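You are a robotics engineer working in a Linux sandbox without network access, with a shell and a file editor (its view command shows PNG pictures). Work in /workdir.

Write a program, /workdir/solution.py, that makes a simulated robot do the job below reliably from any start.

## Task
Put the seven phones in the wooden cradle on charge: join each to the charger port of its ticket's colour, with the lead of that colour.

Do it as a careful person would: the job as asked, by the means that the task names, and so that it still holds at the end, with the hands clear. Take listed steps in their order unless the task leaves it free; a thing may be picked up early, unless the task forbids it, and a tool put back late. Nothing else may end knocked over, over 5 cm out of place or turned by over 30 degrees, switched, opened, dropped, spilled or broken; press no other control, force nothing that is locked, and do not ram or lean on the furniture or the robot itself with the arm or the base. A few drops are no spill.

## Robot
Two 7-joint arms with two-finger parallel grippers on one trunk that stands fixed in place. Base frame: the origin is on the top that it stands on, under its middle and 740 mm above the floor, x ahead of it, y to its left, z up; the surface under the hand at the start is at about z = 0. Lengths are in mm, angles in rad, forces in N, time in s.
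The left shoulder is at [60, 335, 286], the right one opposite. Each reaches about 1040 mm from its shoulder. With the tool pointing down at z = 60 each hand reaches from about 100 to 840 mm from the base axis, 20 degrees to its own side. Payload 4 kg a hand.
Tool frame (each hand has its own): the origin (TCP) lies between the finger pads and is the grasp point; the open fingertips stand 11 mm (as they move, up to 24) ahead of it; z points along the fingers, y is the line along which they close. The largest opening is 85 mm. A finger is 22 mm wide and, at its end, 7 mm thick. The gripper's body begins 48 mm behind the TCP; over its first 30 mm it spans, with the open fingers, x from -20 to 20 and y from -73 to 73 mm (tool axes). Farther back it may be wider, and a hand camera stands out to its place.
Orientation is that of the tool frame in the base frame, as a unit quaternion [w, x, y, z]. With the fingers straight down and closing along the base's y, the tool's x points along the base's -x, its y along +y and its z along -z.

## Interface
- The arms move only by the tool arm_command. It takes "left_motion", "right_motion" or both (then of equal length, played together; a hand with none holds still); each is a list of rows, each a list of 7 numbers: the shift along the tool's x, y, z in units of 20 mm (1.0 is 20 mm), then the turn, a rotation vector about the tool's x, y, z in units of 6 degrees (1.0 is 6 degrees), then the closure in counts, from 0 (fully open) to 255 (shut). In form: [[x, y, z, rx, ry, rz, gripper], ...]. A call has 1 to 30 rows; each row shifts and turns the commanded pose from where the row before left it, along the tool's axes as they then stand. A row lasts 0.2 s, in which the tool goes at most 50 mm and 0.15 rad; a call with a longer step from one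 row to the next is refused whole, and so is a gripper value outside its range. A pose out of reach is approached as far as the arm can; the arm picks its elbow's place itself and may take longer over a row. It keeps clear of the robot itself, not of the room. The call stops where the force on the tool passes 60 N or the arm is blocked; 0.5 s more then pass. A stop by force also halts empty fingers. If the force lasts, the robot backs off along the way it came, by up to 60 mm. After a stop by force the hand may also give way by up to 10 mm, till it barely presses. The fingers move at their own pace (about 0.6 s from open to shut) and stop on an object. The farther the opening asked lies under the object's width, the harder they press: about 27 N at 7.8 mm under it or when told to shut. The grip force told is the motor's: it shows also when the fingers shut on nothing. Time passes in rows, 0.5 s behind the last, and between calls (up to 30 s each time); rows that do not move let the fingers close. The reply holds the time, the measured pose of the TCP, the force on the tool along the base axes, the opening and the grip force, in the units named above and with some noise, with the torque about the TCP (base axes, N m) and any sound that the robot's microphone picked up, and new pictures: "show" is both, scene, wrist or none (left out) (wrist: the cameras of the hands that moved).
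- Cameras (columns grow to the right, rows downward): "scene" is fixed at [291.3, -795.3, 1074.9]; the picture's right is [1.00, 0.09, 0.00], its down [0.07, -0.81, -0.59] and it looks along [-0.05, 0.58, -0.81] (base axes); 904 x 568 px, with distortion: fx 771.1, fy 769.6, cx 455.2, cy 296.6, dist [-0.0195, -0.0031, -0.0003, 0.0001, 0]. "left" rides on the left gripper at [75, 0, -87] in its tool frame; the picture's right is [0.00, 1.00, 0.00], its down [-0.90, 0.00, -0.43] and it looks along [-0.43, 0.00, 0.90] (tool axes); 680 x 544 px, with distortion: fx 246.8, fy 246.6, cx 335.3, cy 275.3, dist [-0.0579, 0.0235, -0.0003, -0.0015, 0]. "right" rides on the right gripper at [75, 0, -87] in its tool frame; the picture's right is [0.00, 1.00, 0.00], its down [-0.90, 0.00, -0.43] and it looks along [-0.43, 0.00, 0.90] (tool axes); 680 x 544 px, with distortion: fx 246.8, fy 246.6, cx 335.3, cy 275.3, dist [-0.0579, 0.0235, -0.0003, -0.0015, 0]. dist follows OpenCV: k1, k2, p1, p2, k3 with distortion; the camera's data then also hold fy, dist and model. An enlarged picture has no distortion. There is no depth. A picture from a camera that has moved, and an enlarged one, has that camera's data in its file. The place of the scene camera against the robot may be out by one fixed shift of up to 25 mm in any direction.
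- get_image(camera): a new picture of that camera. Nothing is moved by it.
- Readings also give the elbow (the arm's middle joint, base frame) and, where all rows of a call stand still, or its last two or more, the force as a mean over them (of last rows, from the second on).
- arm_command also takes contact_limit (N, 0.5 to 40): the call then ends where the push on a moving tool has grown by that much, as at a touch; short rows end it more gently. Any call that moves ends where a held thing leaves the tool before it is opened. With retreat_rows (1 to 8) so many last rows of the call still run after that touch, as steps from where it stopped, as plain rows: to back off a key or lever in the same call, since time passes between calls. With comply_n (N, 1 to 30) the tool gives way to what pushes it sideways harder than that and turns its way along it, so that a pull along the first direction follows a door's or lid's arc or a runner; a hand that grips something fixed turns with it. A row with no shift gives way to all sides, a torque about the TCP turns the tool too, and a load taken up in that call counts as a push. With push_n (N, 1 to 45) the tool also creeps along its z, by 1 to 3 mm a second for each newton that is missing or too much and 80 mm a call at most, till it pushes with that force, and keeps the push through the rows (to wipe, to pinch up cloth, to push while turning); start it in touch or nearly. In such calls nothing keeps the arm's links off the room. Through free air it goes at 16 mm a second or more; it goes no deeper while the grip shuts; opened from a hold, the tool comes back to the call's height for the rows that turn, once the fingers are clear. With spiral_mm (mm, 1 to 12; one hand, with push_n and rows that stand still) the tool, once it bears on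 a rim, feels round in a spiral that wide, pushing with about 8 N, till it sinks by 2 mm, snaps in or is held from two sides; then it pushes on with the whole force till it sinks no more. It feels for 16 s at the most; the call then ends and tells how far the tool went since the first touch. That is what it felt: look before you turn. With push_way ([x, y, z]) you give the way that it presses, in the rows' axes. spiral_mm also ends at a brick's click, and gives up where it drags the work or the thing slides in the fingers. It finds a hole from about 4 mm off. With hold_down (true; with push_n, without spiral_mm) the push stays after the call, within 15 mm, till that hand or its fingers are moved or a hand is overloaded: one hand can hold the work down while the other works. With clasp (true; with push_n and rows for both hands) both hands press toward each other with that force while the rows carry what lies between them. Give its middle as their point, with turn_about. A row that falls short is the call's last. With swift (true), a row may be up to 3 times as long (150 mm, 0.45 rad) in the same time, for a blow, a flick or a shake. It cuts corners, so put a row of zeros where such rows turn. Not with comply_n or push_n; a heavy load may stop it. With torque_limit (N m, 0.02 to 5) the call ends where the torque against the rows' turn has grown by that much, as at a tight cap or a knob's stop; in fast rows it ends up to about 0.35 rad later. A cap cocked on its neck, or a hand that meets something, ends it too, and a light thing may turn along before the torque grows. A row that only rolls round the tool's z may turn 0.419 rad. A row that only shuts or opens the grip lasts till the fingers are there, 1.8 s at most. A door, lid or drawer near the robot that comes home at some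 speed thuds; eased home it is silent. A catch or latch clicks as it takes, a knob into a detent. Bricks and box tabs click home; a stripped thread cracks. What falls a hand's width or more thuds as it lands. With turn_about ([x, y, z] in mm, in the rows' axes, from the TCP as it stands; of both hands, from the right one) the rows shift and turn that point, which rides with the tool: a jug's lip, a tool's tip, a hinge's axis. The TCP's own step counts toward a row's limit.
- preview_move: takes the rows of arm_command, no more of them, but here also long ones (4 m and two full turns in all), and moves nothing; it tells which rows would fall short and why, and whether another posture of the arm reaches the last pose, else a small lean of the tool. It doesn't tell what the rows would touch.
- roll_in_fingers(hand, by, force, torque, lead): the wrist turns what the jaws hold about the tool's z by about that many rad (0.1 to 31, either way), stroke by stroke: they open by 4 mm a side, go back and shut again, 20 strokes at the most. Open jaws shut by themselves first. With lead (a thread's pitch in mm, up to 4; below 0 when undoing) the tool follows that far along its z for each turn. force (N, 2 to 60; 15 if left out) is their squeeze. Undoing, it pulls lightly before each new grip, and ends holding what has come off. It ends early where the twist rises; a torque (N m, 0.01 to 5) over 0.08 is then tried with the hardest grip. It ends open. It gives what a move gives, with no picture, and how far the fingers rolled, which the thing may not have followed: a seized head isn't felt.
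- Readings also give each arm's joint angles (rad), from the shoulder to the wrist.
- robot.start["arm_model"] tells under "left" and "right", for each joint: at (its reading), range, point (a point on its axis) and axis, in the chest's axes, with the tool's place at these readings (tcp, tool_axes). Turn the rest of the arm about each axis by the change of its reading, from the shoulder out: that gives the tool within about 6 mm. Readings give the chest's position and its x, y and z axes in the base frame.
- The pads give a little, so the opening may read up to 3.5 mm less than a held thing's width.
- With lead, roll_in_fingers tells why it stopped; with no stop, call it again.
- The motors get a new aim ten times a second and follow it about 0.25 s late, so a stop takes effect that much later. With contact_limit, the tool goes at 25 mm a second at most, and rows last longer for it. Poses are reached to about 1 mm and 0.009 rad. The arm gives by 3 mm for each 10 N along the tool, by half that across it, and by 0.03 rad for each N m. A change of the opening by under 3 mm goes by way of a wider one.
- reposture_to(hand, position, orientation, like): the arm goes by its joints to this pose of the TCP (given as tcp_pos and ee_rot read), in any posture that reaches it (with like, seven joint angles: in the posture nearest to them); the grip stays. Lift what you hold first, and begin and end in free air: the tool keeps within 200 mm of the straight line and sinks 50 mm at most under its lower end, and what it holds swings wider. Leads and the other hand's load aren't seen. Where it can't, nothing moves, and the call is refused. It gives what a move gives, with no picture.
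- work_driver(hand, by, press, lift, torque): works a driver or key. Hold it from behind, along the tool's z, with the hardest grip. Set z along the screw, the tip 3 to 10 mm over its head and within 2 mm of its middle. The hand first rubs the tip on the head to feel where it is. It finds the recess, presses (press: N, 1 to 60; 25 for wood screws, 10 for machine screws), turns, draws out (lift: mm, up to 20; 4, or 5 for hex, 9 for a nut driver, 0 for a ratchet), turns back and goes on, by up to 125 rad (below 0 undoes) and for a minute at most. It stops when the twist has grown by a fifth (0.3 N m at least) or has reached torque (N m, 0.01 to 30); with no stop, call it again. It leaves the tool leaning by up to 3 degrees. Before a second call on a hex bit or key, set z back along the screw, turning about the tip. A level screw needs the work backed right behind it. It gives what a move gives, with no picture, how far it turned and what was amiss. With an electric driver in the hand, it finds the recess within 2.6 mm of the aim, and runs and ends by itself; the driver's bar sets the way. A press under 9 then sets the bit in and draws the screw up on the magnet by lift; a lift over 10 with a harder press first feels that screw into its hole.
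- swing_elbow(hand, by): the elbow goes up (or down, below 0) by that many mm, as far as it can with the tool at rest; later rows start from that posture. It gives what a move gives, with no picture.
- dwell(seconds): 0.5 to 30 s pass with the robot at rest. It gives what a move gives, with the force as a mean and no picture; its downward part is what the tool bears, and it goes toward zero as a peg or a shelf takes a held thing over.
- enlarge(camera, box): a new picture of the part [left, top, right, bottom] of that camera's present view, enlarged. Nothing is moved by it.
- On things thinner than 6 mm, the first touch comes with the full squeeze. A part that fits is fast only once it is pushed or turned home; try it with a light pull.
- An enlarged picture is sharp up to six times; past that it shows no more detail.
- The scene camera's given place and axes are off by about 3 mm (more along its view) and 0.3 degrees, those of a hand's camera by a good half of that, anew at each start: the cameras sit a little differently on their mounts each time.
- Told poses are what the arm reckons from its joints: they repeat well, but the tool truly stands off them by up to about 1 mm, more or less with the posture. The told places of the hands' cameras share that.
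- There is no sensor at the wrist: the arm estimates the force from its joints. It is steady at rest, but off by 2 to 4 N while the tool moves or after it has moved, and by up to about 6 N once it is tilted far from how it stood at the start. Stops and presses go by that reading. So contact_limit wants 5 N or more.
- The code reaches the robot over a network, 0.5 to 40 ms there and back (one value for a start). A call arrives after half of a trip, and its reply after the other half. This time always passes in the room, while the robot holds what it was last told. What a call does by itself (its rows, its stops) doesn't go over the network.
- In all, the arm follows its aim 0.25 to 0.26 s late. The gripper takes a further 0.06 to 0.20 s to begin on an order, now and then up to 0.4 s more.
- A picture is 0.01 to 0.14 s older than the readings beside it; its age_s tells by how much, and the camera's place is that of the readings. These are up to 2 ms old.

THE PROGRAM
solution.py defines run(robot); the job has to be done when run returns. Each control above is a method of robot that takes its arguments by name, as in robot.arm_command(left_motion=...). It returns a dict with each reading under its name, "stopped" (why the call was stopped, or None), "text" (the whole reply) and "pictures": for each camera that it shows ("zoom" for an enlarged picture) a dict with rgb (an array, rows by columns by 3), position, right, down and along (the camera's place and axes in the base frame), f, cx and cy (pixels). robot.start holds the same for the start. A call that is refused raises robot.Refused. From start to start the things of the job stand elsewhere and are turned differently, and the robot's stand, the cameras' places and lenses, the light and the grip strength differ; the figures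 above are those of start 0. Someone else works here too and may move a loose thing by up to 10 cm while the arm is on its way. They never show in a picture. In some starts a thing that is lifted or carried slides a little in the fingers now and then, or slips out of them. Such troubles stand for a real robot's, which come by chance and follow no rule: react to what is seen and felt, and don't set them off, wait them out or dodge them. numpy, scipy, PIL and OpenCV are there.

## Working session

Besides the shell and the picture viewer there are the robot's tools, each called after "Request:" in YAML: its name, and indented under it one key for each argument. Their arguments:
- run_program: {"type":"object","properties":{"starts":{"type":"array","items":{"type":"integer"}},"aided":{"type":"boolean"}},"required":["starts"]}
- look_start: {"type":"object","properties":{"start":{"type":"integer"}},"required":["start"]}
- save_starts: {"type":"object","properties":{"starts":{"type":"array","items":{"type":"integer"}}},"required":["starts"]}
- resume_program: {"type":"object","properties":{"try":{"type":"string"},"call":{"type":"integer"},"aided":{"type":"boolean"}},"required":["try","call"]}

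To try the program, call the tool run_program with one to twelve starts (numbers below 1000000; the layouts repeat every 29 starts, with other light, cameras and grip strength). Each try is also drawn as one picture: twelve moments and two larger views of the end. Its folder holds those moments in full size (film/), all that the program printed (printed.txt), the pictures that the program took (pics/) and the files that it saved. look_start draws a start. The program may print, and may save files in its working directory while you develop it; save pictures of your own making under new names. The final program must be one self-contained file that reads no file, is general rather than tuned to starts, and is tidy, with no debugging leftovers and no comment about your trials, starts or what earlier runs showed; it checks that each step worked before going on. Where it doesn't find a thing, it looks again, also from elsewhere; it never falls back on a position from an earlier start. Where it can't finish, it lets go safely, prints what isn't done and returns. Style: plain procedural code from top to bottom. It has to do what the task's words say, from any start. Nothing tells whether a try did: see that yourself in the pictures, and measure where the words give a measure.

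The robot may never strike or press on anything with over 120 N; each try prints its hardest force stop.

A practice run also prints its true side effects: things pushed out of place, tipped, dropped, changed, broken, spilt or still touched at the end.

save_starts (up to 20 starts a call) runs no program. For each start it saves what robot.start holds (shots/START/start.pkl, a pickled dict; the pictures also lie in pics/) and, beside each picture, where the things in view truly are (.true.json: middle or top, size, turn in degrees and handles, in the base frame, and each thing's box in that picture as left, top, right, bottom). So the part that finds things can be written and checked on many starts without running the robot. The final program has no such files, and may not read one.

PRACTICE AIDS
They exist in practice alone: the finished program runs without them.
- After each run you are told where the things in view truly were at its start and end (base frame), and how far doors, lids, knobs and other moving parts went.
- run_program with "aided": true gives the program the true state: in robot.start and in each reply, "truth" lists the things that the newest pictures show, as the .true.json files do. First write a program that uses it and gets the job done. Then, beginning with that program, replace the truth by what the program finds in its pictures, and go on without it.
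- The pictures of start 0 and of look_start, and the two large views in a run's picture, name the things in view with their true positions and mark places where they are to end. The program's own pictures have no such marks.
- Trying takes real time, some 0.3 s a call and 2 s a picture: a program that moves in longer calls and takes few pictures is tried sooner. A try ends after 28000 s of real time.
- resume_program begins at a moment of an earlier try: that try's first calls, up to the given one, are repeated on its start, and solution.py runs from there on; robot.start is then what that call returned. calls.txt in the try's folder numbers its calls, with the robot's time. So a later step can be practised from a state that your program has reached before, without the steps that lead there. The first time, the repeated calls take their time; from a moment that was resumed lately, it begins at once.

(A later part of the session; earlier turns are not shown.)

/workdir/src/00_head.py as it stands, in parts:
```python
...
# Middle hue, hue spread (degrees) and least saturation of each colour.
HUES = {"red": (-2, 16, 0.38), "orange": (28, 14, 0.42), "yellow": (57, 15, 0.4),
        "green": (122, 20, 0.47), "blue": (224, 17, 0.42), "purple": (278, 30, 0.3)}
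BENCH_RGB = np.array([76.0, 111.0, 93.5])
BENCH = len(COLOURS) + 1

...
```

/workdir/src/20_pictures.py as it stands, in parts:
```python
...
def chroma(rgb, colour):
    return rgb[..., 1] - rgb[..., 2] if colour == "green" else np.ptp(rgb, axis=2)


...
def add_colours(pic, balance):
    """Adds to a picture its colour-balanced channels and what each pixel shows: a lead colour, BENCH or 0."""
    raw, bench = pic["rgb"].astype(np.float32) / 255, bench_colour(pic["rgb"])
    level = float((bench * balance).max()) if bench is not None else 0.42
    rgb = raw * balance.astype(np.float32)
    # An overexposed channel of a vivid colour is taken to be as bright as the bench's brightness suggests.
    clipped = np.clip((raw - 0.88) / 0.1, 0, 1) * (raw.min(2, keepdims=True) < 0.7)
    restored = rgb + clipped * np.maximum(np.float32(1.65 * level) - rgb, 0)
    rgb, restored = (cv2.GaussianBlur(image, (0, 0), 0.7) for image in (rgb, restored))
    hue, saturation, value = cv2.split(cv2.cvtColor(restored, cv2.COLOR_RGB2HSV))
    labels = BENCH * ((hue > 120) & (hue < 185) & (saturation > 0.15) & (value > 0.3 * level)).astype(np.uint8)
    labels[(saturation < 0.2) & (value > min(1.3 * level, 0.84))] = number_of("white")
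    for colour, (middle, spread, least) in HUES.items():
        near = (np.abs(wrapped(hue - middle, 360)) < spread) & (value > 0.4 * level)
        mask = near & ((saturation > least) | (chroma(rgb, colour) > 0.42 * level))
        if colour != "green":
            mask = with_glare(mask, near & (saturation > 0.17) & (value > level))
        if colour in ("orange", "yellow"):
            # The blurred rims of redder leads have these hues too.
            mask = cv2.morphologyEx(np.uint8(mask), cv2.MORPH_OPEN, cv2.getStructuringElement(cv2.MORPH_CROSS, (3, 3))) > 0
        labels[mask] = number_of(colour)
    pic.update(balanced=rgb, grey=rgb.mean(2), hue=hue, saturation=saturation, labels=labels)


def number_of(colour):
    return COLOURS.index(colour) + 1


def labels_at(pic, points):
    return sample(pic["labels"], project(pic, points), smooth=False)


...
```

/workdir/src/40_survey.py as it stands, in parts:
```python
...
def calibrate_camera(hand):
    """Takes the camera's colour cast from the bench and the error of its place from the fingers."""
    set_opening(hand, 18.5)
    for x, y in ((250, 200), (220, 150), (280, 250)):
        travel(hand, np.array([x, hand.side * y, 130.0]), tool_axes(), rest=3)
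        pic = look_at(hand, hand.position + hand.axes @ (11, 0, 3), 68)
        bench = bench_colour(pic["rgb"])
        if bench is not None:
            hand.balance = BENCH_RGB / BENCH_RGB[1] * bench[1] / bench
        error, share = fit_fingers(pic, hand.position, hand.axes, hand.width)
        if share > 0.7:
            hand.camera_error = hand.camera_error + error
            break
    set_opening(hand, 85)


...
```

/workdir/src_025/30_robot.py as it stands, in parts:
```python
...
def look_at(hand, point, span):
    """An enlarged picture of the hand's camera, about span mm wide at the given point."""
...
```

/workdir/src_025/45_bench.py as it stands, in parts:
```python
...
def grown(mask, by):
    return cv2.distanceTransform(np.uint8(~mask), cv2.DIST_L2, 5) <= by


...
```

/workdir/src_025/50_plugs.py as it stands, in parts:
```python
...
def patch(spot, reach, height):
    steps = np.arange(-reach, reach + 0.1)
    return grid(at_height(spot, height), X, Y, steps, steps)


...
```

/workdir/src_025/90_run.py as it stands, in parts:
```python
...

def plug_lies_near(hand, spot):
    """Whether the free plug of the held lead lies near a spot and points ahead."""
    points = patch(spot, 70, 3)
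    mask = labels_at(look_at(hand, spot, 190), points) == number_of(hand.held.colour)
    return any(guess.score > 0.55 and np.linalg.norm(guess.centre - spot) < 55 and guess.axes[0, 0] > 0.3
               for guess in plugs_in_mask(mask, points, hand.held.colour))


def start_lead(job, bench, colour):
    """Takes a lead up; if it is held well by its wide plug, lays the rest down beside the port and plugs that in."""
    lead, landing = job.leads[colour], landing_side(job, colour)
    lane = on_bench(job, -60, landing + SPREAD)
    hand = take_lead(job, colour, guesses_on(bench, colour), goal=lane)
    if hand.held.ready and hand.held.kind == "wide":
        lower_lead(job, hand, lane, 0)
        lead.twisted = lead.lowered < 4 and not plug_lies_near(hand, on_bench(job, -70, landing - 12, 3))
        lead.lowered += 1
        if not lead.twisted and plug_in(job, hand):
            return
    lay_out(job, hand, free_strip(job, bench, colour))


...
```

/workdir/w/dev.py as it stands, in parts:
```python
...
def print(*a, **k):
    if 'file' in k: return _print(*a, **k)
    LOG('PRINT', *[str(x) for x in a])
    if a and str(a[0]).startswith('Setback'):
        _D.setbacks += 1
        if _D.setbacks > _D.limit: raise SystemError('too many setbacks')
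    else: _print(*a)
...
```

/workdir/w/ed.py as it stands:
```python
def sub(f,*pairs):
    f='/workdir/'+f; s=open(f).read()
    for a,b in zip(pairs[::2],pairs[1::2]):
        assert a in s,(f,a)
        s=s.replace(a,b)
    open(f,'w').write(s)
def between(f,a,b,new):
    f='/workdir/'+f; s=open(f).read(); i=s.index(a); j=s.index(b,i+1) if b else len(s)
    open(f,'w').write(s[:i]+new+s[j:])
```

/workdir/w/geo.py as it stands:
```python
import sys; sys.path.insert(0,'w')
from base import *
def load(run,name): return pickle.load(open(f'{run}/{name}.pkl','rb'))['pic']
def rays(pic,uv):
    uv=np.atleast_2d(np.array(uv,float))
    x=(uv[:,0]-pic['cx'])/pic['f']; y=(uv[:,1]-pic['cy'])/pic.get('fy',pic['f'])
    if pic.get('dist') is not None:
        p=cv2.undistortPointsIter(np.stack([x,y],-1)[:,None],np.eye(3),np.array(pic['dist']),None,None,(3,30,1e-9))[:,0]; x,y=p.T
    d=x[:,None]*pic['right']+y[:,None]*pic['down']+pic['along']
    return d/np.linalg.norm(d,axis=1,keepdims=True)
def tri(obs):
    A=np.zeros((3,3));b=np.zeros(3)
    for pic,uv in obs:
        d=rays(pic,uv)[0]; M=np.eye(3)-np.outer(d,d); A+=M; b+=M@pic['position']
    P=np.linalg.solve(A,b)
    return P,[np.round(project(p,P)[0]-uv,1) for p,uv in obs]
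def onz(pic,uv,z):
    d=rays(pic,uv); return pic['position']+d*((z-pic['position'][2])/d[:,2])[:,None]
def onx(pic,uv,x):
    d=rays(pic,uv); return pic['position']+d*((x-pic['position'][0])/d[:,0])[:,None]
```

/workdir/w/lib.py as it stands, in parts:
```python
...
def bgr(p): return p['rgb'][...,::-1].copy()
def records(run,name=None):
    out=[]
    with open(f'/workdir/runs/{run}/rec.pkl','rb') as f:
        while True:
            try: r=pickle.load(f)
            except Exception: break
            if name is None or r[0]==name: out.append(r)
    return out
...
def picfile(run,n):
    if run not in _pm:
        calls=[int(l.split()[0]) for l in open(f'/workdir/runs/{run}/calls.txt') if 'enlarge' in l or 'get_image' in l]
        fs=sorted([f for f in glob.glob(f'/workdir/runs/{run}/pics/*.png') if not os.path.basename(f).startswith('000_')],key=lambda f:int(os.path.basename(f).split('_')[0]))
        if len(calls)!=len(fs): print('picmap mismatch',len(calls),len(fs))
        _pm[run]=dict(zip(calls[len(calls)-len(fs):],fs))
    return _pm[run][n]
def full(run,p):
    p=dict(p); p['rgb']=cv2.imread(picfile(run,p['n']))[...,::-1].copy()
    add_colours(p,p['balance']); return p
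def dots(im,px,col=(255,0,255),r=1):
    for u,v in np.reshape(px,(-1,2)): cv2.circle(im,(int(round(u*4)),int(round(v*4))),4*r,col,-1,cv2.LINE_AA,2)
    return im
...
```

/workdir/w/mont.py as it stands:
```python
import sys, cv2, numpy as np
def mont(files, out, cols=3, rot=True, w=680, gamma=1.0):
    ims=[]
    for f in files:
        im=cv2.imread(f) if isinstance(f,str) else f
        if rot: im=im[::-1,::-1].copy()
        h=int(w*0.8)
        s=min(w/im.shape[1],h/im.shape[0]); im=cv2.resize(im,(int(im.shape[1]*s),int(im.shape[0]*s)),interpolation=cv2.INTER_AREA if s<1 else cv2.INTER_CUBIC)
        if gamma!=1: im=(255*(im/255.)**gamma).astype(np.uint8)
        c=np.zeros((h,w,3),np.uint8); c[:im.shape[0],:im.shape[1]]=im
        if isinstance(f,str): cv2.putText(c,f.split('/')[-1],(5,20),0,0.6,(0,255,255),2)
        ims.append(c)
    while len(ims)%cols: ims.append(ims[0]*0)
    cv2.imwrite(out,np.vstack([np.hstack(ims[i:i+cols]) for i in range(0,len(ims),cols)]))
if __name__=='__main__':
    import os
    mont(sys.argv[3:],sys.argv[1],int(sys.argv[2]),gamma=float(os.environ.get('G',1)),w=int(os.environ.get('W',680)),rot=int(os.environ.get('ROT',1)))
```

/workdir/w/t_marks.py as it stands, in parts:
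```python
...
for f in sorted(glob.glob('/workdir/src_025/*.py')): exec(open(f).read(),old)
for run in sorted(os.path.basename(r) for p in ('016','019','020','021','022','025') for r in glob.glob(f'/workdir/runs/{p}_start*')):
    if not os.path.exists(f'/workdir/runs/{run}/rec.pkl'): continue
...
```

View /workdir/w/m.png

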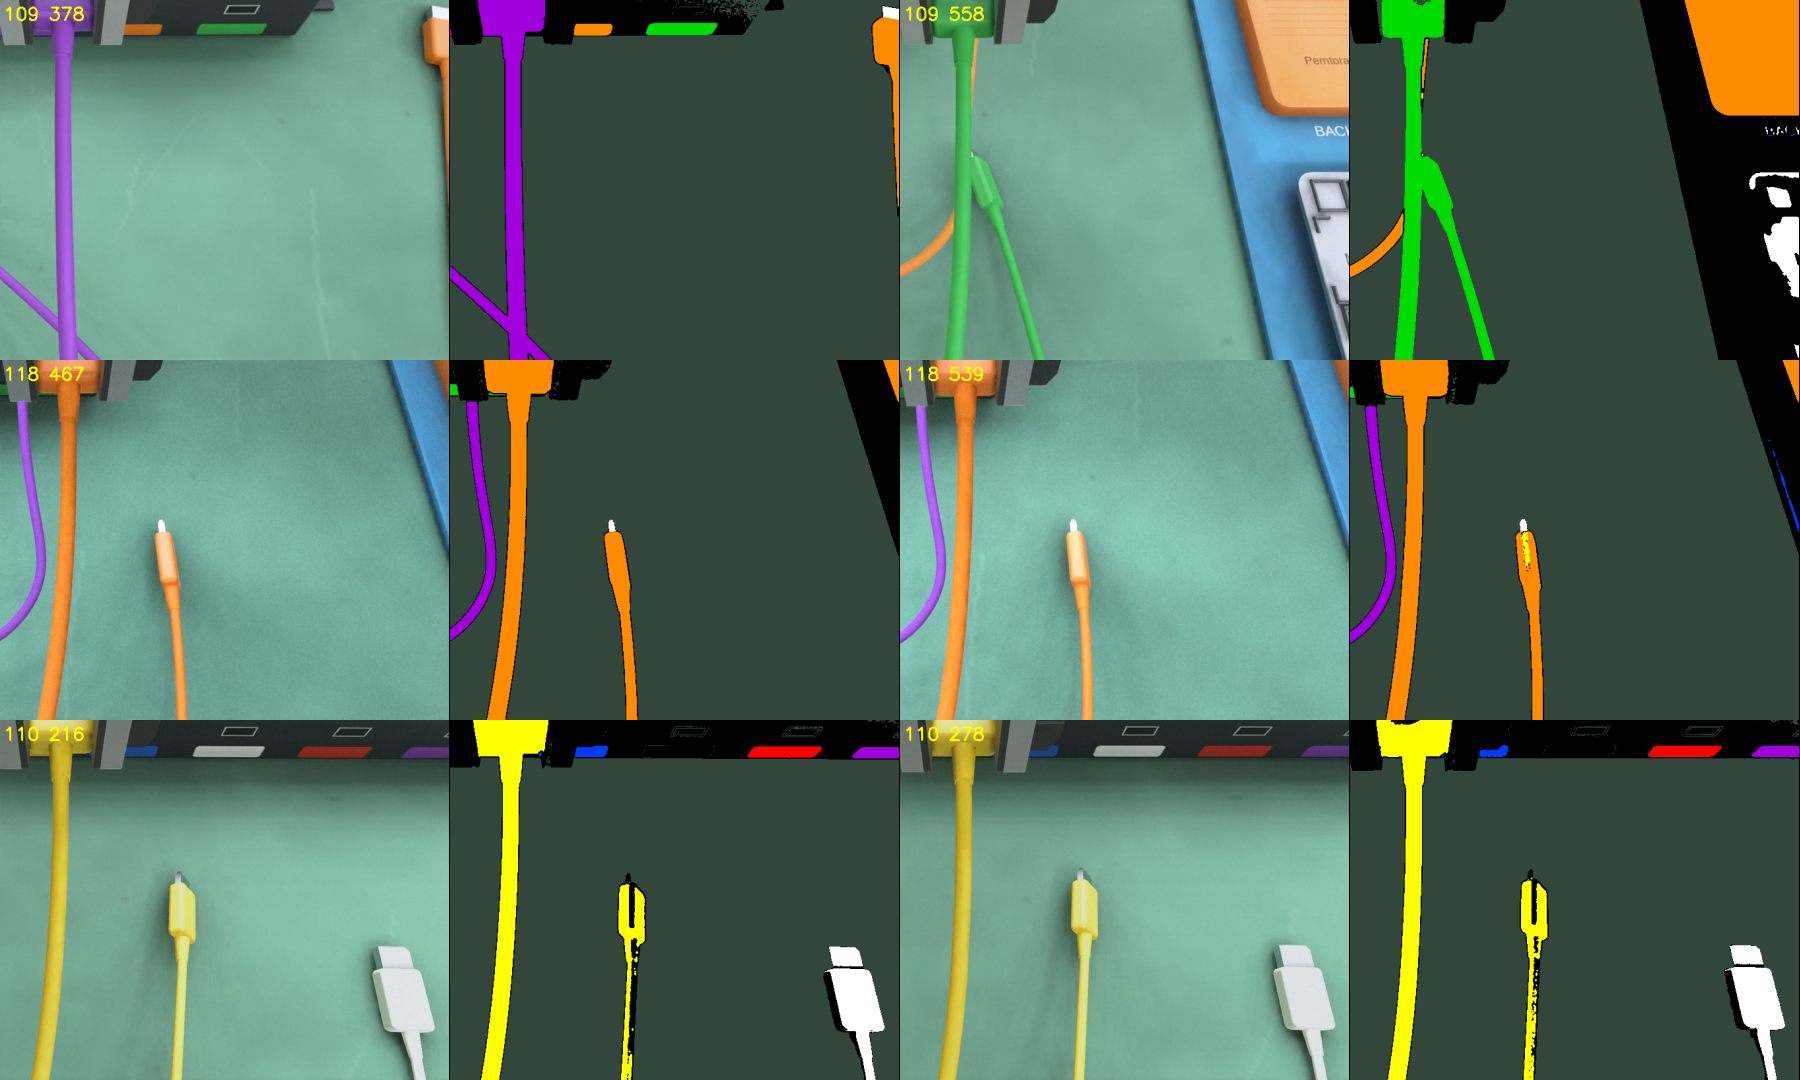

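```bash
cd /workdir/w && cat > t.py <<'E'
from lib import *
import collections
D=pickle.load(open('colours.pkl','rb'))
G=collections.defaultdict(list)
for d in D:
    if d['src']=='close': G[d['run'],tuple(np.round(d['balance'],3))].append(d)
rows=[]
for (run,bal),ds in G.items():
    w=[np.median(d['rgb'],0) for d in ds if d['colour']=='white']
    if not w: continue
    w=np.median(w,0); b=np.nanmedian([d['bench'] for d in ds if d['colour']=='white'],0)
    bal=np.array(bal); wb=w[1]/w
    y=[np.median(d['rgb'],0) for d in ds if d['colour']=='yellow']
    rows.append([*bal,*wb,b[1]])
    print(run[:3],run[9:],'bal',bal,'white bal',wb,'white',w,'bench',b,'yellow',np.median(y,0) if y else '')
r=np.array(rows); t=lambda a:(np.log(a[:,0]/a[:,2]),np.log(a[:,0]*a[:,2])/2)
(a1,a2),(b1,b2)=t(r[:,:3]),t(r[:,3:6])
print('temp',np.polyfit(a1,b1,1),np.std(b1),np.std(b1-a1)); print('tint',np.polyfit(a2,b2,1),np.mean(b2),np.std(b2),np.mean(b2-a2),np.std(b2-a2))
E
python3 t.py
```

```text
019 58 bal [1. 1. 1.] white bal [1.   1.   1.02] white [0.86 0.86 0.85] bench [0.3  0.44 0.37] yellow 
019 62 bal [0.95 1.   0.91] white bal [1. 1. 1.] white [1. 1. 1.] bench [0.43 0.65 0.58] yellow 
019 63 bal [0.99 1.   0.9 ] white bal [1.02 1.   1.  ] white [0.98 1.   1.  ] bench [0.39 0.58 0.53] yellow 
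019 78 bal [1.   1.   0.91] white bal [1.01 1.   0.99] white [0.98 0.99 1.  ] bench [0.39 0.58 0.54] yellow 
019 96 bal [0.92 1.   0.96] white bal [0.99 1.   1.01] white [1.   0.98 0.98] bench [0.43 0.59 0.51] yellow 
022 101 bal [0.99 1.   0.94] white bal [1.03 1.   0.99] white [0.9  0.93 0.94] bench [0.38 0.58 0.51] yellow [0.82 0.75 0.25]
022 102 bal [0.98 1.   0.97] white bal [0.99 1.   0.99] white [0.94 0.93 0.94] bench [0.37 0.54 0.46] yellow 
022 103 bal [0.95 1.   0.92] white bal [1.01 1.   0.98] white [0.95 0.96 0.98] bench [0.4  0.58 0.5 ] yellow [0.93 0.84 0.32]
022 104 bal [1.02 1.   0.92] white bal [1.02 1.   1.  ] white [0.98 1.   1.  ] bench [0.4  0.6  0.54] yellow 
022 105 bal [0.95 1.   0.96] white bal [0.96 1.   0.99] white [0.93 0.89 0.9 ] bench [0.37 0.51 0.45] yellow [0.91 0.76 0.24]
022 106 bal [0.99 1.   0.96] white bal [1. 1. 1.] white [0.95 0.95 0.95] bench [0.38 0.57 0.49] yellow 
022 107 bal [1.02 1.   0.96] white bal [1.02 1.   0.98] white [0.91 0.93 0.95] bench [0.37 0.55 0.48] yellow 
022 108 bal [0.96 1.   0.94] white bal [0.99 1.   0.97] white [0.92 0.9  0.93] bench [0.38 0.54 0.48] yellow [0.91 0.81 0.28]
025 109 bal [0.98 1.   0.96] white bal [1.01 1.   1.  ] white [0.95 0.96 0.97] bench [0.42 0.61 0.53] yellow 
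025 111 bal [0.98 1.   0.99] white bal [0.98 1.   1.01] white [0.89 0.87 0.86] bench [0.36 0.53 0.45] yellow [0.88 0.76 0.24]
025 112 bal [0.97 1.   0.94] white bal [1. 1. 1.] white [1. 1. 1.] bench [0.4  0.56 0.5 ] yellow [0.9  0.75 0.22]
025 113 bal [1.09 1.   0.89] white bal [1.07 1.   0.93] white [0.75 0.8  0.86] bench [0.35 0.56 0.52] yellow [0.77 0.72 0.24]
025 113 bal [1.04 1.   0.9 ] white bal [1.03 1.   0.96] white [0.89 0.92 0.96] bench [0.29 0.45 0.42] yellow 
025 114 bal [1.03 1.   0.94] white bal [1.02 1.   1.  ] white [0.93 0.95 0.94] bench [0.36 0.55 0.49] yellow [0.89 0.83 0.26]
025 115 bal [1.01 1.   0.96] white bal [1.01 1.   0.99] white [0.83 0.84 0.85] bench [0.32 0.48 0.42] yellow [0.77 0.69 0.24]
025 116 bal [1.02 1.   0.9 ] white bal [1. 1. 1.] white [1. 1. 1.] bench [0.4  0.61 0.56] yellow 
025 117 bal [1.01 1.   0.92] white bal [1.01 1.   1.01] white [0.96 0.97 0.96] bench [0.39 0.59 0.53] yellow [0.93 0.87 0.35]
025 118 bal [0.93 1.   0.93] white bal [1. 1. 1.] white [1. 1. 1.] bench [0.51 0.73 0.65] yellow [1.   0.88 0.29]
025 119 bal [1.   1.   0.94] white bal [1.02 1.   1.01] white [0.84 0.86 0.85] bench [0.32 0.48 0.41] yellow [0.94 0.87 0.33]
025 120 bal [0.93 1.   0.95] white bal [0.99 1.   1.02] white [0.95 0.94 0.92] bench [0.42 0.58 0.51] yellow 
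temp [ 0.52 -0.01] 0.036416293623074775 0.03486106631769851
tint [0.1 0. ] 0.0006348481716006005 0.009039804572961737 0.038221588764648234 0.020016563202192007
```

```bash
cd /workdir/w && cat > t.py <<'E'
from lib import *
import collections
D=pickle.load(open('colours.pkl','rb'))
def newbal(b):
    t=np.sqrt(b[0]/b[2]*93.5/76/1.26); return np.array([t,1,1/t])
for name,f in (('old',lambda b:b),('new',newbal)):
    print(name)
    for c in list(HUES)+['white','bench']:
        for src in ('close','map'):
            S=[d for d in D if d['src']==src and (d['colour']==c or c=='bench')]
            raw=np.array([(d['bench'] if c=='bench' else np.median(d['rgb'],0))*f(d['balance']) for d in S]); raw=raw[np.isfinite(raw).all(1)]
            lev=np.array([d['bench'][1] for d in S if np.isfinite(d['bench']).all()])
            h,s,v=cv2.cvtColor(raw.astype(np.float32)[None],cv2.COLOR_RGB2HSV)[0].T; h=(h+40)%360-40
            extra=np.percentile((raw[:,1]-raw[:,2])/lev,[1,5,50,95,99]) if c in('green','bench') and len(lev)==len(raw) else ''
            print(' %-7s %-5s'%(c,src),len(S),'h',np.percentile(h,[2,10,50,90,98]).round(),'s',np.percentile(s,[2,10,50,90,98]),extra)
E
python3 t.py
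```

```text
old
 red     close 363 h [2. 2. 4. 5. 6.] s [0.59 0.65 0.71 0.75 0.76] 
 red     map   131 h [2. 2. 4. 6. 7.] s [0.59 0.63 0.72 0.76 0.77] 
 orange  close 390 h [25. 26. 28. 32. 34.] s [0.58 0.61 0.73 0.79 0.79] 
 orange  map   108 h [24. 25. 27. 36. 42.] s [0.53 0.58 0.68 0.74 0.74] 
 yellow  close 265 h [49. 50. 52. 59. 64.] s [0.53 0.61 0.73 0.77 0.78] 
 yellow  map   99 h [49. 49. 53. 60. 63.] s [0.54 0.63 0.73 0.77 0.79] 
 green   close 346 h [120. 123. 128. 130. 130.] s [0.52 0.56 0.59 0.61 0.63] [0.56 0.6  0.68 0.74 0.77]
 green   map   140 h [120. 122. 128. 130. 131.] s [0.52 0.54 0.59 0.6  0.61] [0.52 0.53 0.62 0.71 0.74]
 blue    close 374 h [215. 217. 220. 221. 222.] s [0.59 0.65 0.68 0.71 0.72] 
 blue    map   174 h [213. 217. 219. 221. 221.] s [0.58 0.63 0.68 0.7  0.72] 
 purple  close 375 h [273. 274. 277. 281. 282.] s [0.47 0.51 0.53 0.56 0.57] 
 purple  map   197 h [273. 274. 277. 282. 284.] s [0.46 0.49 0.53 0.55 0.56] 
 white   close 207 h [ 46.  51.  77. 121. 135.] s [0.02 0.02 0.06 0.09 0.12] 
 white   map   91 h [ 22.  42.  78. 135. 188.] s [0.02 0.02 0.05 0.09 0.1 ] 
 bench   close 2320 h [133. 138. 149. 152. 154.] s [0.3  0.31 0.32 0.34 0.36] [0.14 0.15 0.17 0.24 0.27]
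 bench   map   940 h [137. 141. 150. 153. 156.] s [0.3  0.31 0.32 0.34 0.34] [0.13 0.13 0.16 0.22 0.25]
new
 red     close 363 h [0. 1. 2. 5. 5.] s [0.58 0.65 0.71 0.74 0.75] 
 red     map   131 h [-0.  1.  3.  5.  5.] s [0.58 0.62 0.71 0.75 0.76] 
 orange  close 390 h [24. 25. 26. 29. 32.] s [0.57 0.61 0.72 0.78 0.79] 
 orange  map   108 h [23. 24. 26. 32. 36.] s [0.51 0.57 0.67 0.73 0.73] 
 yellow  close 265 h [47. 48. 51. 56. 60.] s [0.52 0.6  0.72 0.76 0.77] 
 yellow  map   99 h [47. 48. 51. 57. 60.] s [0.52 0.61 0.72 0.76 0.78] 
 green   close 346 h [122. 124. 129. 131. 133.] s [0.5  0.55 0.58 0.61 0.62] [0.52 0.57 0.64 0.72 0.74]
 green   map   140 h [121. 123. 129. 132. 133.] s [0.51 0.54 0.57 0.6  0.61] [0.49 0.51 0.59 0.67 0.72]
 blue    close 374 h [218. 219. 221. 223. 223.] s [0.6  0.66 0.69 0.71 0.73] 
 blue    map   174 h [217. 219. 221. 223. 223.] s [0.59 0.64 0.69 0.71 0.72] 
 purple  close 375 h [272. 273. 275. 279. 281.] s [0.49 0.53 0.55 0.58 0.59] 
 purple  map   197 h [272. 273. 276. 280. 282.] s [0.49 0.51 0.55 0.57 0.58] 
 white   close 207 h [ -8.  26. 148. 270. 302.] s [0.   0.01 0.02 0.06 0.09] 
 white   map   91 h [ 22.  32. 127. 251. 289.] s [0.   0.01 0.03 0.07 0.08] 
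 bench   close 2320 h [138. 143. 154. 159. 161.] s [0.28 0.29 0.31 0.33 0.34] [0.09 0.1  0.13 0.2  0.22]
 bench   map   940 h [143. 146. 155. 160. 161.] s [0.29 0.29 0.31 0.33 0.34] [0.09 0.1  0.13 0.19 0.2 ]
```

```bash
cd /workdir/w && cat > e.py <<'E'
from ed import *
sub('src/00_head.py','''HUES = {"red": (-2, 16, 0.38), "orange": (28, 14, 0.42), "yellow": (57, 15, 0.4),
        "green": (122, 20, 0.47), "blue": (224, 17, 0.42), "purple": (278, 30, 0.3)}
BENCH_RGB = np.array([76.0, 111.0, 93.5])
''','''HUES = {"red": (-3, 16, 0.38), "orange": (27, 14, 0.42), "yellow": (57, 16, 0.4),
        "green": (124, 20, 0.46), "blue": (225, 17, 0.42), "purple": (277, 30, 0.3)}
# The bench top's ratio of blue to red in a picture without a colour cast.
BENCH_BLUENESS = 1.26
''')
sub('src/40_survey.py','''            hand.balance = BENCH_RGB / BENCH_RGB[1] * bench[1] / bench
''','''            hand.balance = (bench[2] / bench[0] / BENCH_BLUENESS) ** np.array([0.5, 0, -0.5])
''')
sub('src/20_pictures.py','chroma(rgb, colour) > 0.42 * level','chroma(rgb, colour) > 0.4 * level')
between('src/90_run.py','def plug_lies_near','def start_lead','''def plug_lies_near(hand, spot):
    """Whether the free end of the held lead lies near a spot and points ahead, clear of the rest of the lead."""
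    points = patch(spot, 70, 3)
    mask = grown(labels_at(look_at(hand, spot, 190), points) == number_of(hand.held.colour), 1.5)
    count, parts = cv2.connectedComponents(np.uint8(mask))
    for cells in (points[parts == part] for part in range(1, count)):
        length, width, _ = np.ptp(cells, axis=0)
        if len(cells) > 250 and length > 0.4 * width and np.linalg.norm(cells[-1] - spot) < 62:
            return True
    return False


''')
sub('w/lib.py','''p=dict(p); p['rgb']=cv2.imread(picfile(run,p['n']))[...,::-1].copy()
    add_colours(p,p['balance']); return p''','''p=dict(p); p['rgb']=cv2.imread(picfile(run,p['n']))[...,::-1].copy()
    add_colours(p,newbal(p['balance'])); return p
BENCH_RGB=np.array([76.0, 111.0, 93.5])
def newbal(b): return b if abs(b[0]*b[2]-1)<1e-5 else (b[0]/b[2]*93.5/76/1.26)**np.array([0.5,0,-0.5])''')
E
python3 e.py; cat > t_land.py <<'E'
from lib import *
L=[]
for run in sorted(os.path.basename(r) for p in sys.argv[1:] for r in glob.glob(f'/workdir/runs/{p}_start*')):
    R=records(run); pics={r[1]:r[4] for r in R if r[0]=='pic'}
    for name,n0,n1,a,r in R:
        if name!='plug_lies_near': continue
        p=full(run,pics[n1]); look_at=lambda *x:p
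        now=plug_lies_near(*a)
        if now and r: continue
        print(run,n1,r,now)
        im=cv2.resize(bgr(p)[::-1,::-1],(300,240),interpolation=cv2.INTER_AREA)
        cv2.putText(im,f'{run[9:]} {n1} was {int(r)} now {int(now)}',(2,235),0,0.6,(0,255,255),2); L.append(im)
while len(L)%6: L.append(np.zeros_like(L[0]))
cv2.imwrite('/workdir/w/m.png',np.vstack([np.hstack(L[i:i+6]) for i in range(0,len(L),6)]))
E
python3 t_land.py 022 025
```

```text
Traceback (most recent call last):
  File "/workdir/w/t_land.py", line 8, in <module>
    now=plug_lies_near(*a)
  File "/workdir/src/90_run.py", line 85, in plug_lies_near
    mask = grown(labels_at(look_at(hand, spot, 190), points) == number_of(hand.held.colour), 1.5)
                           ~~~~~~~^^^^^^^^^^^^^^^^^
  File "/workdir/src/30_robot.py", line 138, in look_at
    view = dict(hand.lens, position=hand.position + hand.axes @ (CAMERA - hand.camera_error),
                ^^^^^^^^^
AttributeError: 'types.SimpleNamespace' object has no attribute 'lens'
```

View /workdir/w/m.png

```text
The path /workdir/w/m.png does not exist. Please provide a valid path.
```

```bash
cd /workdir/w && sed -i 's/look_at=lambda \*x:p/lib.look_at=lambda *x:p/; 1a import lib' t_land.py && python3 t_land.py 022 025
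```

```text
022_start102 376 False True
022_start102 440 False True
022_start108 226 False False
025_start109 378 False False
025_start109 502 True False
025_start109 558 False False
025_start110 153 False True
025_start110 216 False True
025_start110 278 False True
025_start110 407 False True
025_start118 467 False True
025_start118 539 False True
```

View /workdir/w/m.png

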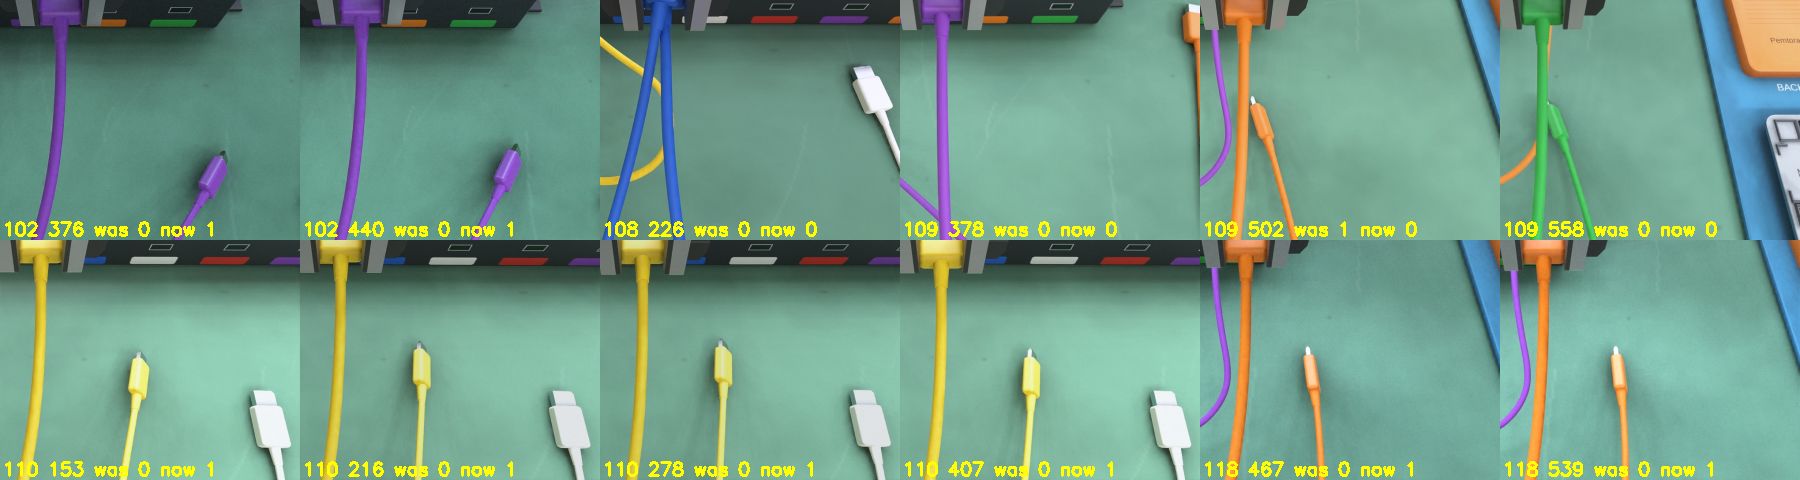

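```bash
cd /workdir && python3 w/lg.py 025_start112 108 235; python3 w/lg.py 025_start119 216 246; python3 w/v.py 4 025s112:107,116,147,174,181,198,205 025s119:224,239,240,242,244
```

```text
#109 >start_lead yellow
#109 guesses_on = (<yellow wide [308.3 285.3 3.] ypr[-168. -0. 0.] s0.80>, <yellow wide [293.3 301.3 3.] ypr[162. -0. 0.] s0.77>, <yellow narrow [334.3 287.3 3.] ypr[156. -0. 0.] s0.53>)
#116 seen = (<yellow wide [292.5 298.3 9.9] ypr[151.4 -22.8 -8.4] s0.73>)
#116 plan_grip = <[352.6 264.8 57.1] ypr[31.1 -0. 0.] o10.6 held=<yellow wide w3.6 rFalse [68.7 -0. 47.2] ypr[180. -22.8 0.]> room=2.5 s3.46>
#118 move left [352.1 265.4 56.8] F [0.8 -0.3 1.7] w 10.80
#119 picked w 2.90
#120 free_strip = -39.18
#120 >lay_out left -39.18
#130 move left [231.3 128.1 26.1] F [-1.4 -0.5 3.1] w 2.90
#132 >work_on yellow
#140 >start_lead yellow
#140 guesses_on = (<yellow narrow [307.3 129.3 3.] ypr[-6. -0. 0.] s1.00>, <yellow narrow [260.3 49.3 3.] ypr[-54. -0. 0.] s0.82>, <yellow narrow [165.3 155.3 3.] ypr[162. -0. 0.] s0.78>)
#146 seen = (<yellow wide [303.4 129.8 10.5] ypr[-5.1 -10.5 86.6] s0.35>)
#146 plan_grip = <[269.9 133.2 37.0] ypr[6.5 -0. 0.] o10.6 held=<yellow wide w3.6 rFalse [-33.7 0. 26.4] ypr[-0. -10.5 -0.]> room=2.5 s3.86>
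#148 move left [271. 133.5 37.6] F [-0.4 0.4 0.5] w 10.80
#149 picked w 2.90
#150 free_strip = -39.18
#150 >lay_out left -39.18
#150 >lay_aside left -39.18
#159 move left [271.5 476.2 26.9] F [0.3 0.1 4.1] w 2.90
#161 >work_on yellow
#167 >start_lead yellow
#167 guesses_on = (<yellow narrow [262.3 511.3 3.] ypr[90. -0. 0.] s0.99>, <yellow narrow [351.3 479.3 3.] ypr[48. -0. 0.] s0.99>)
#174 seen = (<yellow narrow [264.6 511.6 12.0] ypr[98.8 5.6 29.8] s0.34>)
#174 plan_grip = <[265.4 506.7 32.2] ypr[-98.8 -0. 0.] o20.8 held=<yellow narrow w12.5 rTrue [-5. 0. 20.2] ypr[-0. 5.6 -0.]> room=2.5 s5.20>
#180 seen = (<yellow narrow [352.3 478.2 6.9] ypr[47.3 1.3 75.7] s0.45>)
#180 plan_grip = <[327.7 452. 25.9] ypr[-45. -0. 0.] o10.6 held=<yellow narrow w3.6 rFalse [-35.9 0. 19.0] ypr[-0. 1.3 0.]> room=2.5 s1.84>
#182 move left [266.1 507.4 32.6] F [0.1 -0.2 0.3] w 21.20
#184 PRINT Setback: the grip on the yellow lead missed
#185 >work_on yellow
#191 >start_lead yellow
#191 guesses_on = (<yellow narrow [351.3 479.3 3.] ypr[48. -0. 0.] s0.99>, <yellow narrow [261.3 513.3 3.] ypr[90. -0. 0.] s0.99>)
#197 seen = (<yellow narrow [352.5 478.0 5.9] ypr[47.3 1.8 76.7] s0.48>)
#197 plan_grip = <[329.7 453.8 24.2] ypr[-46.2 -0. 0.] o10.6 held=<yellow narrow w3.6 rFalse [-33.2 0. 18.2] ypr[-0. 1.8 0.]> room=2.5 s1.87>
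#203 seen = (<yellow narrow [263.8 512.0 11.1] ypr[98.1 -0.8 30.6] s0.26>)
#205 move left [329.9 454.1 24.5] F [-0.7 0.5 2.] w 10.10
#206 picked w 2.50
#207 free_strip = -39.18
#207 >lay_out left -39.18
#207 >lay_aside left -39.18
#216 move left [351.6 476.2 25.9] F [-0.8 0.5 2.1] w 2.50
#218 >work_on yellow
#224 >start_lead yellow
#224 guesses_on = (<yellow wide [276.3 465.3 3.] ypr[102. -0. 0.] s1.00>, <yellow narrow [344.3 505.3 3.] ypr[108. -0. 0.] s1.00>)
#231 seen = (<yellow wide [276.6 464.4 4.2] ypr[105.9 1.3 2.3] s0.63>, <yellow narrow [344.0 505.7 4.1] ypr[105.9 -2.6 -2.5] s0.51>)
#231 plan_grip = <[278.0 459.6 24.7] ypr[-105.9 -0. 0.] o23.0 held=<yellow wide w16.0 rTrue [-5. 0. 20.7] ypr[0. -0. 0.]> room=2.5 s7.19>
#233 move left [278.5 459.7 24.3] F [-0.5 0. 0.8] w 23.80
#234 picked w 15.80
#217 >start_lead white
#217 guesses_on = (<white wide [346.4 -26.1 3.] ypr[12. -0. 0.] s0.98>, <white narrow [352.4 -67.1 3.] ypr[6. -0. 0.] s0.96>)
#223 seen = (<white wide [346.0 -27.0 4.4] ypr[8.5 -0.3 3.4] s0.54>, <white narrow [351.8 -66.6 3.7] ypr[8.6 -0.3 -0.4] s0.44>)
#223 plan_grip = <[341.0 -27.7 24.7] ypr[-8.5 -0. 0.] o23.0 held=<white wide w16.0 rTrue [-5. -0. 20.7] ypr[0. -0. 0.]> room=2.5 s7.20>
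#225 move left [341.1 -27.4 23.9] F [0.7 0.1 1.] w 23.60
#226 picked w 15.90
#235 plug_lies_near = True
#237 way_past_cables = [0. 0. 0.]
#239 held <white wide w16.0 rTrue [-1.5 0.4 20.9] ypr[0. -0. 0.] s0.30> pic239
#239 port = ([399.7 79.8 26.], 0.86)
#241 move left [377.8 79.1 46.7] F [-2.6 0.5 1.4] w 15.9 STOP limit
#242 move left [382.7 80.4 45.] F [1.5 -1. 1.] w 15.9 the left tool went since the first touch: [4.6, 1.2, -1.7] | STOP it sank and bears again, or is held from two sides
#244 held <white wide w16.0 rTrue [0.0 0.6 20.9] ypr[0. -0. 0.] s0.39> pic244
#244 port = ([399.6 79.7 26.], 0.79)
#245 plug_in = False
#245 free_strip = 143.57
#245 >lay_out left 143.57
#245 >lay_aside left 143.57
```

View /workdir/w/m.png

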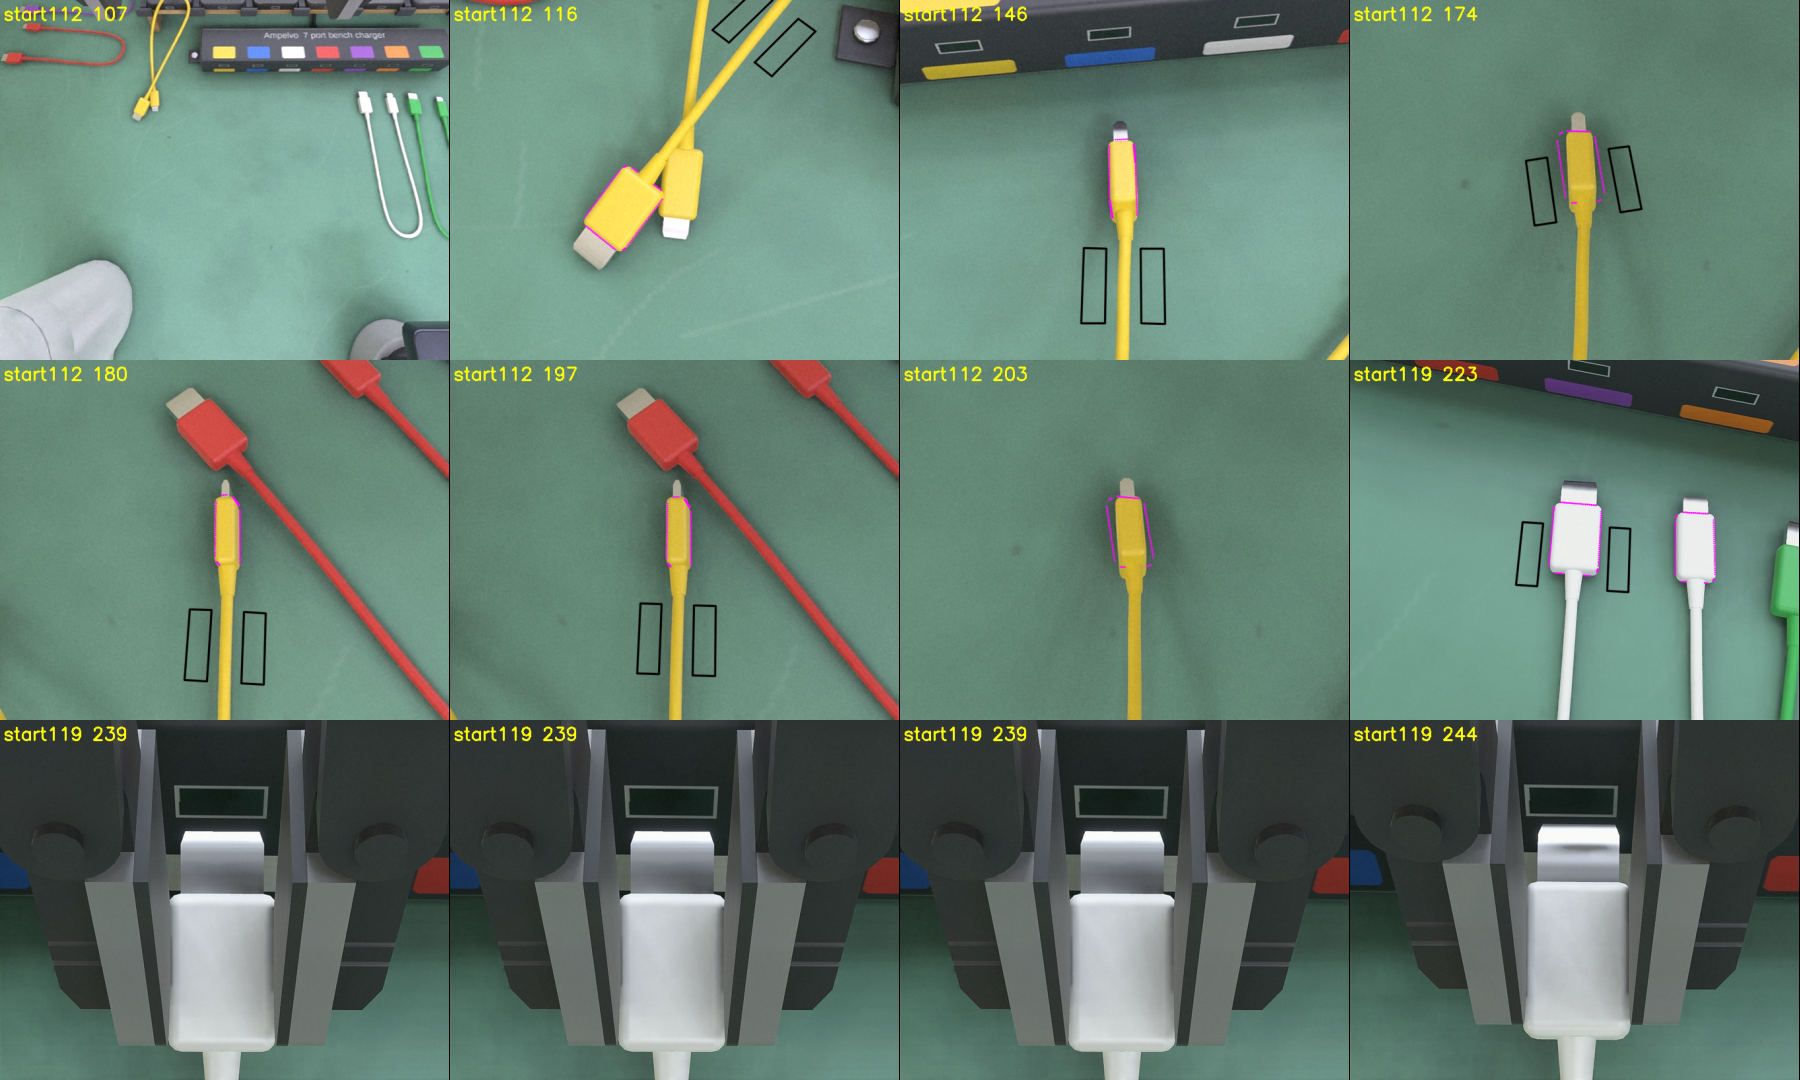

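```bash
cd /workdir && python3 w/lg.py 025_start112 18 108; python3 w/v.py 4 025s112:22,24,50,52,79,81,83,90,103,105,135,137; ls runs/025_start112 runs/025_start112/film
```

```text
#18 fit_row = ([419.4 29.7 73.4], 0.66)
#18 find_ports = {14}
#18 >work_on yellow
#25 lead_in_the_way = blue
#25 free_strip = 235.82
#25 guesses_on = (<blue wide [319.3 129.3 3.] ypr[-6. -0. 0.] s1.00>, <blue narrow [310.3 90.3 3.] ypr[-6. -0. 0.] s1.00>)
#31 seen = (<blue wide [317.8 129.2 4.3] ypr[-8.2 -0.8 1.8] s0.67>, <blue narrow [312.1 89.6 3.6] ypr[-9.4 -3.5 -2.2] s0.57>)
#31 plan_grip = <[312.9 129.9 24.7] ypr[8.2 -0. 0.] o23.0 held=<blue wide w16.0 rTrue [-5. 0. 20.7] ypr[0. -0. 0.]> room=2.5 s7.20>
#33 move left [314. 130.3 24.3] F [-0.5 1.3 0.4] w 22.70
#34 picked w 15.80
#35 >lay_aside left 235.82
#45 move left [558.1 505. 25.9] F [0.7 0.7 0.4] w 15.80
#47 >work_on yellow
#53 lead_in_the_way = purple
#53 free_strip = 144.82
#53 guesses_on = (<purple wide [318.3 51.3 3.] ypr[-12. -0. 0.] s1.00>, <purple narrow [309.3 11.3 3.] ypr[-12. -0. 0.] s1.00>)
#60 seen = (<purple wide [319.5 50.8 3.9] ypr[-12.6 -0.9 3.2] s0.60>, <purple narrow [310.5 11.7 3.3] ypr[-12.6 0.6 -1.8] s0.59>)
#60 plan_grip = <[314.7 51.8 24.7] ypr[12.6 -0. 0.] o23.0 held=<purple wide w16.0 rTrue [-5. 0. 20.7] ypr[0. -0. 0.]> room=2.5 s7.20>
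#62 move left [315.3 51.6 24.3] F [-0.8 0.3 2.7] w 23.00
#63 picked w 15.80
#64 >lay_aside left 144.82
#74 move left [466.8 504.8 25.6] F [-0.1 0.1 1.] w 15.80
#76 >work_on yellow
#82 lead_in_the_way = red
#82 free_strip = 52.82
#82 guesses_on = (<red wide [327.3 207.3 3.] ypr[0. -0. 0.] s1.00>, <red narrow [326.3 170.3 3.] ypr[0. -0. 0.] s1.00>)
#88 seen = (<red wide [327.9 207.9 4.2] ypr[0.8 0.3 3.5] s0.66>, <red narrow [326.4 170.2 3.8] ypr[-0.4 1.7 0.8] s0.59>)
#88 plan_grip = <[322.9 207.8 24.7] ypr[-0.8 -0. 0.] o23.0 held=<red wide w16.0 rTrue [-5. 0. 20.7] ypr[0. -0. 0.]> room=2.5 s7.20>
#90 move left [323.4 207.9 24.] F [0.7 0.7 1.3] w 23.00
#91 picked w 15.80
#92 >lay_aside left 52.82
#101 move left [375.6 505.3 25.5] F [0.3 1.7 -0.1] w 15.80
#103 >work_on yellow
runs/025_start112:
calls.txt
film
film.png
log.txt
pics
printed.txt
rec.pkl
solution.py

runs/025_start112/film:
00_0s.png
01_38s.png
02_80s.png
03_122s.png
04_177s.png
05_248s.png
06_387s.png
07_532s.png
08_701s.png
09_821s.png
10_963s.png
11_1121s.png
```

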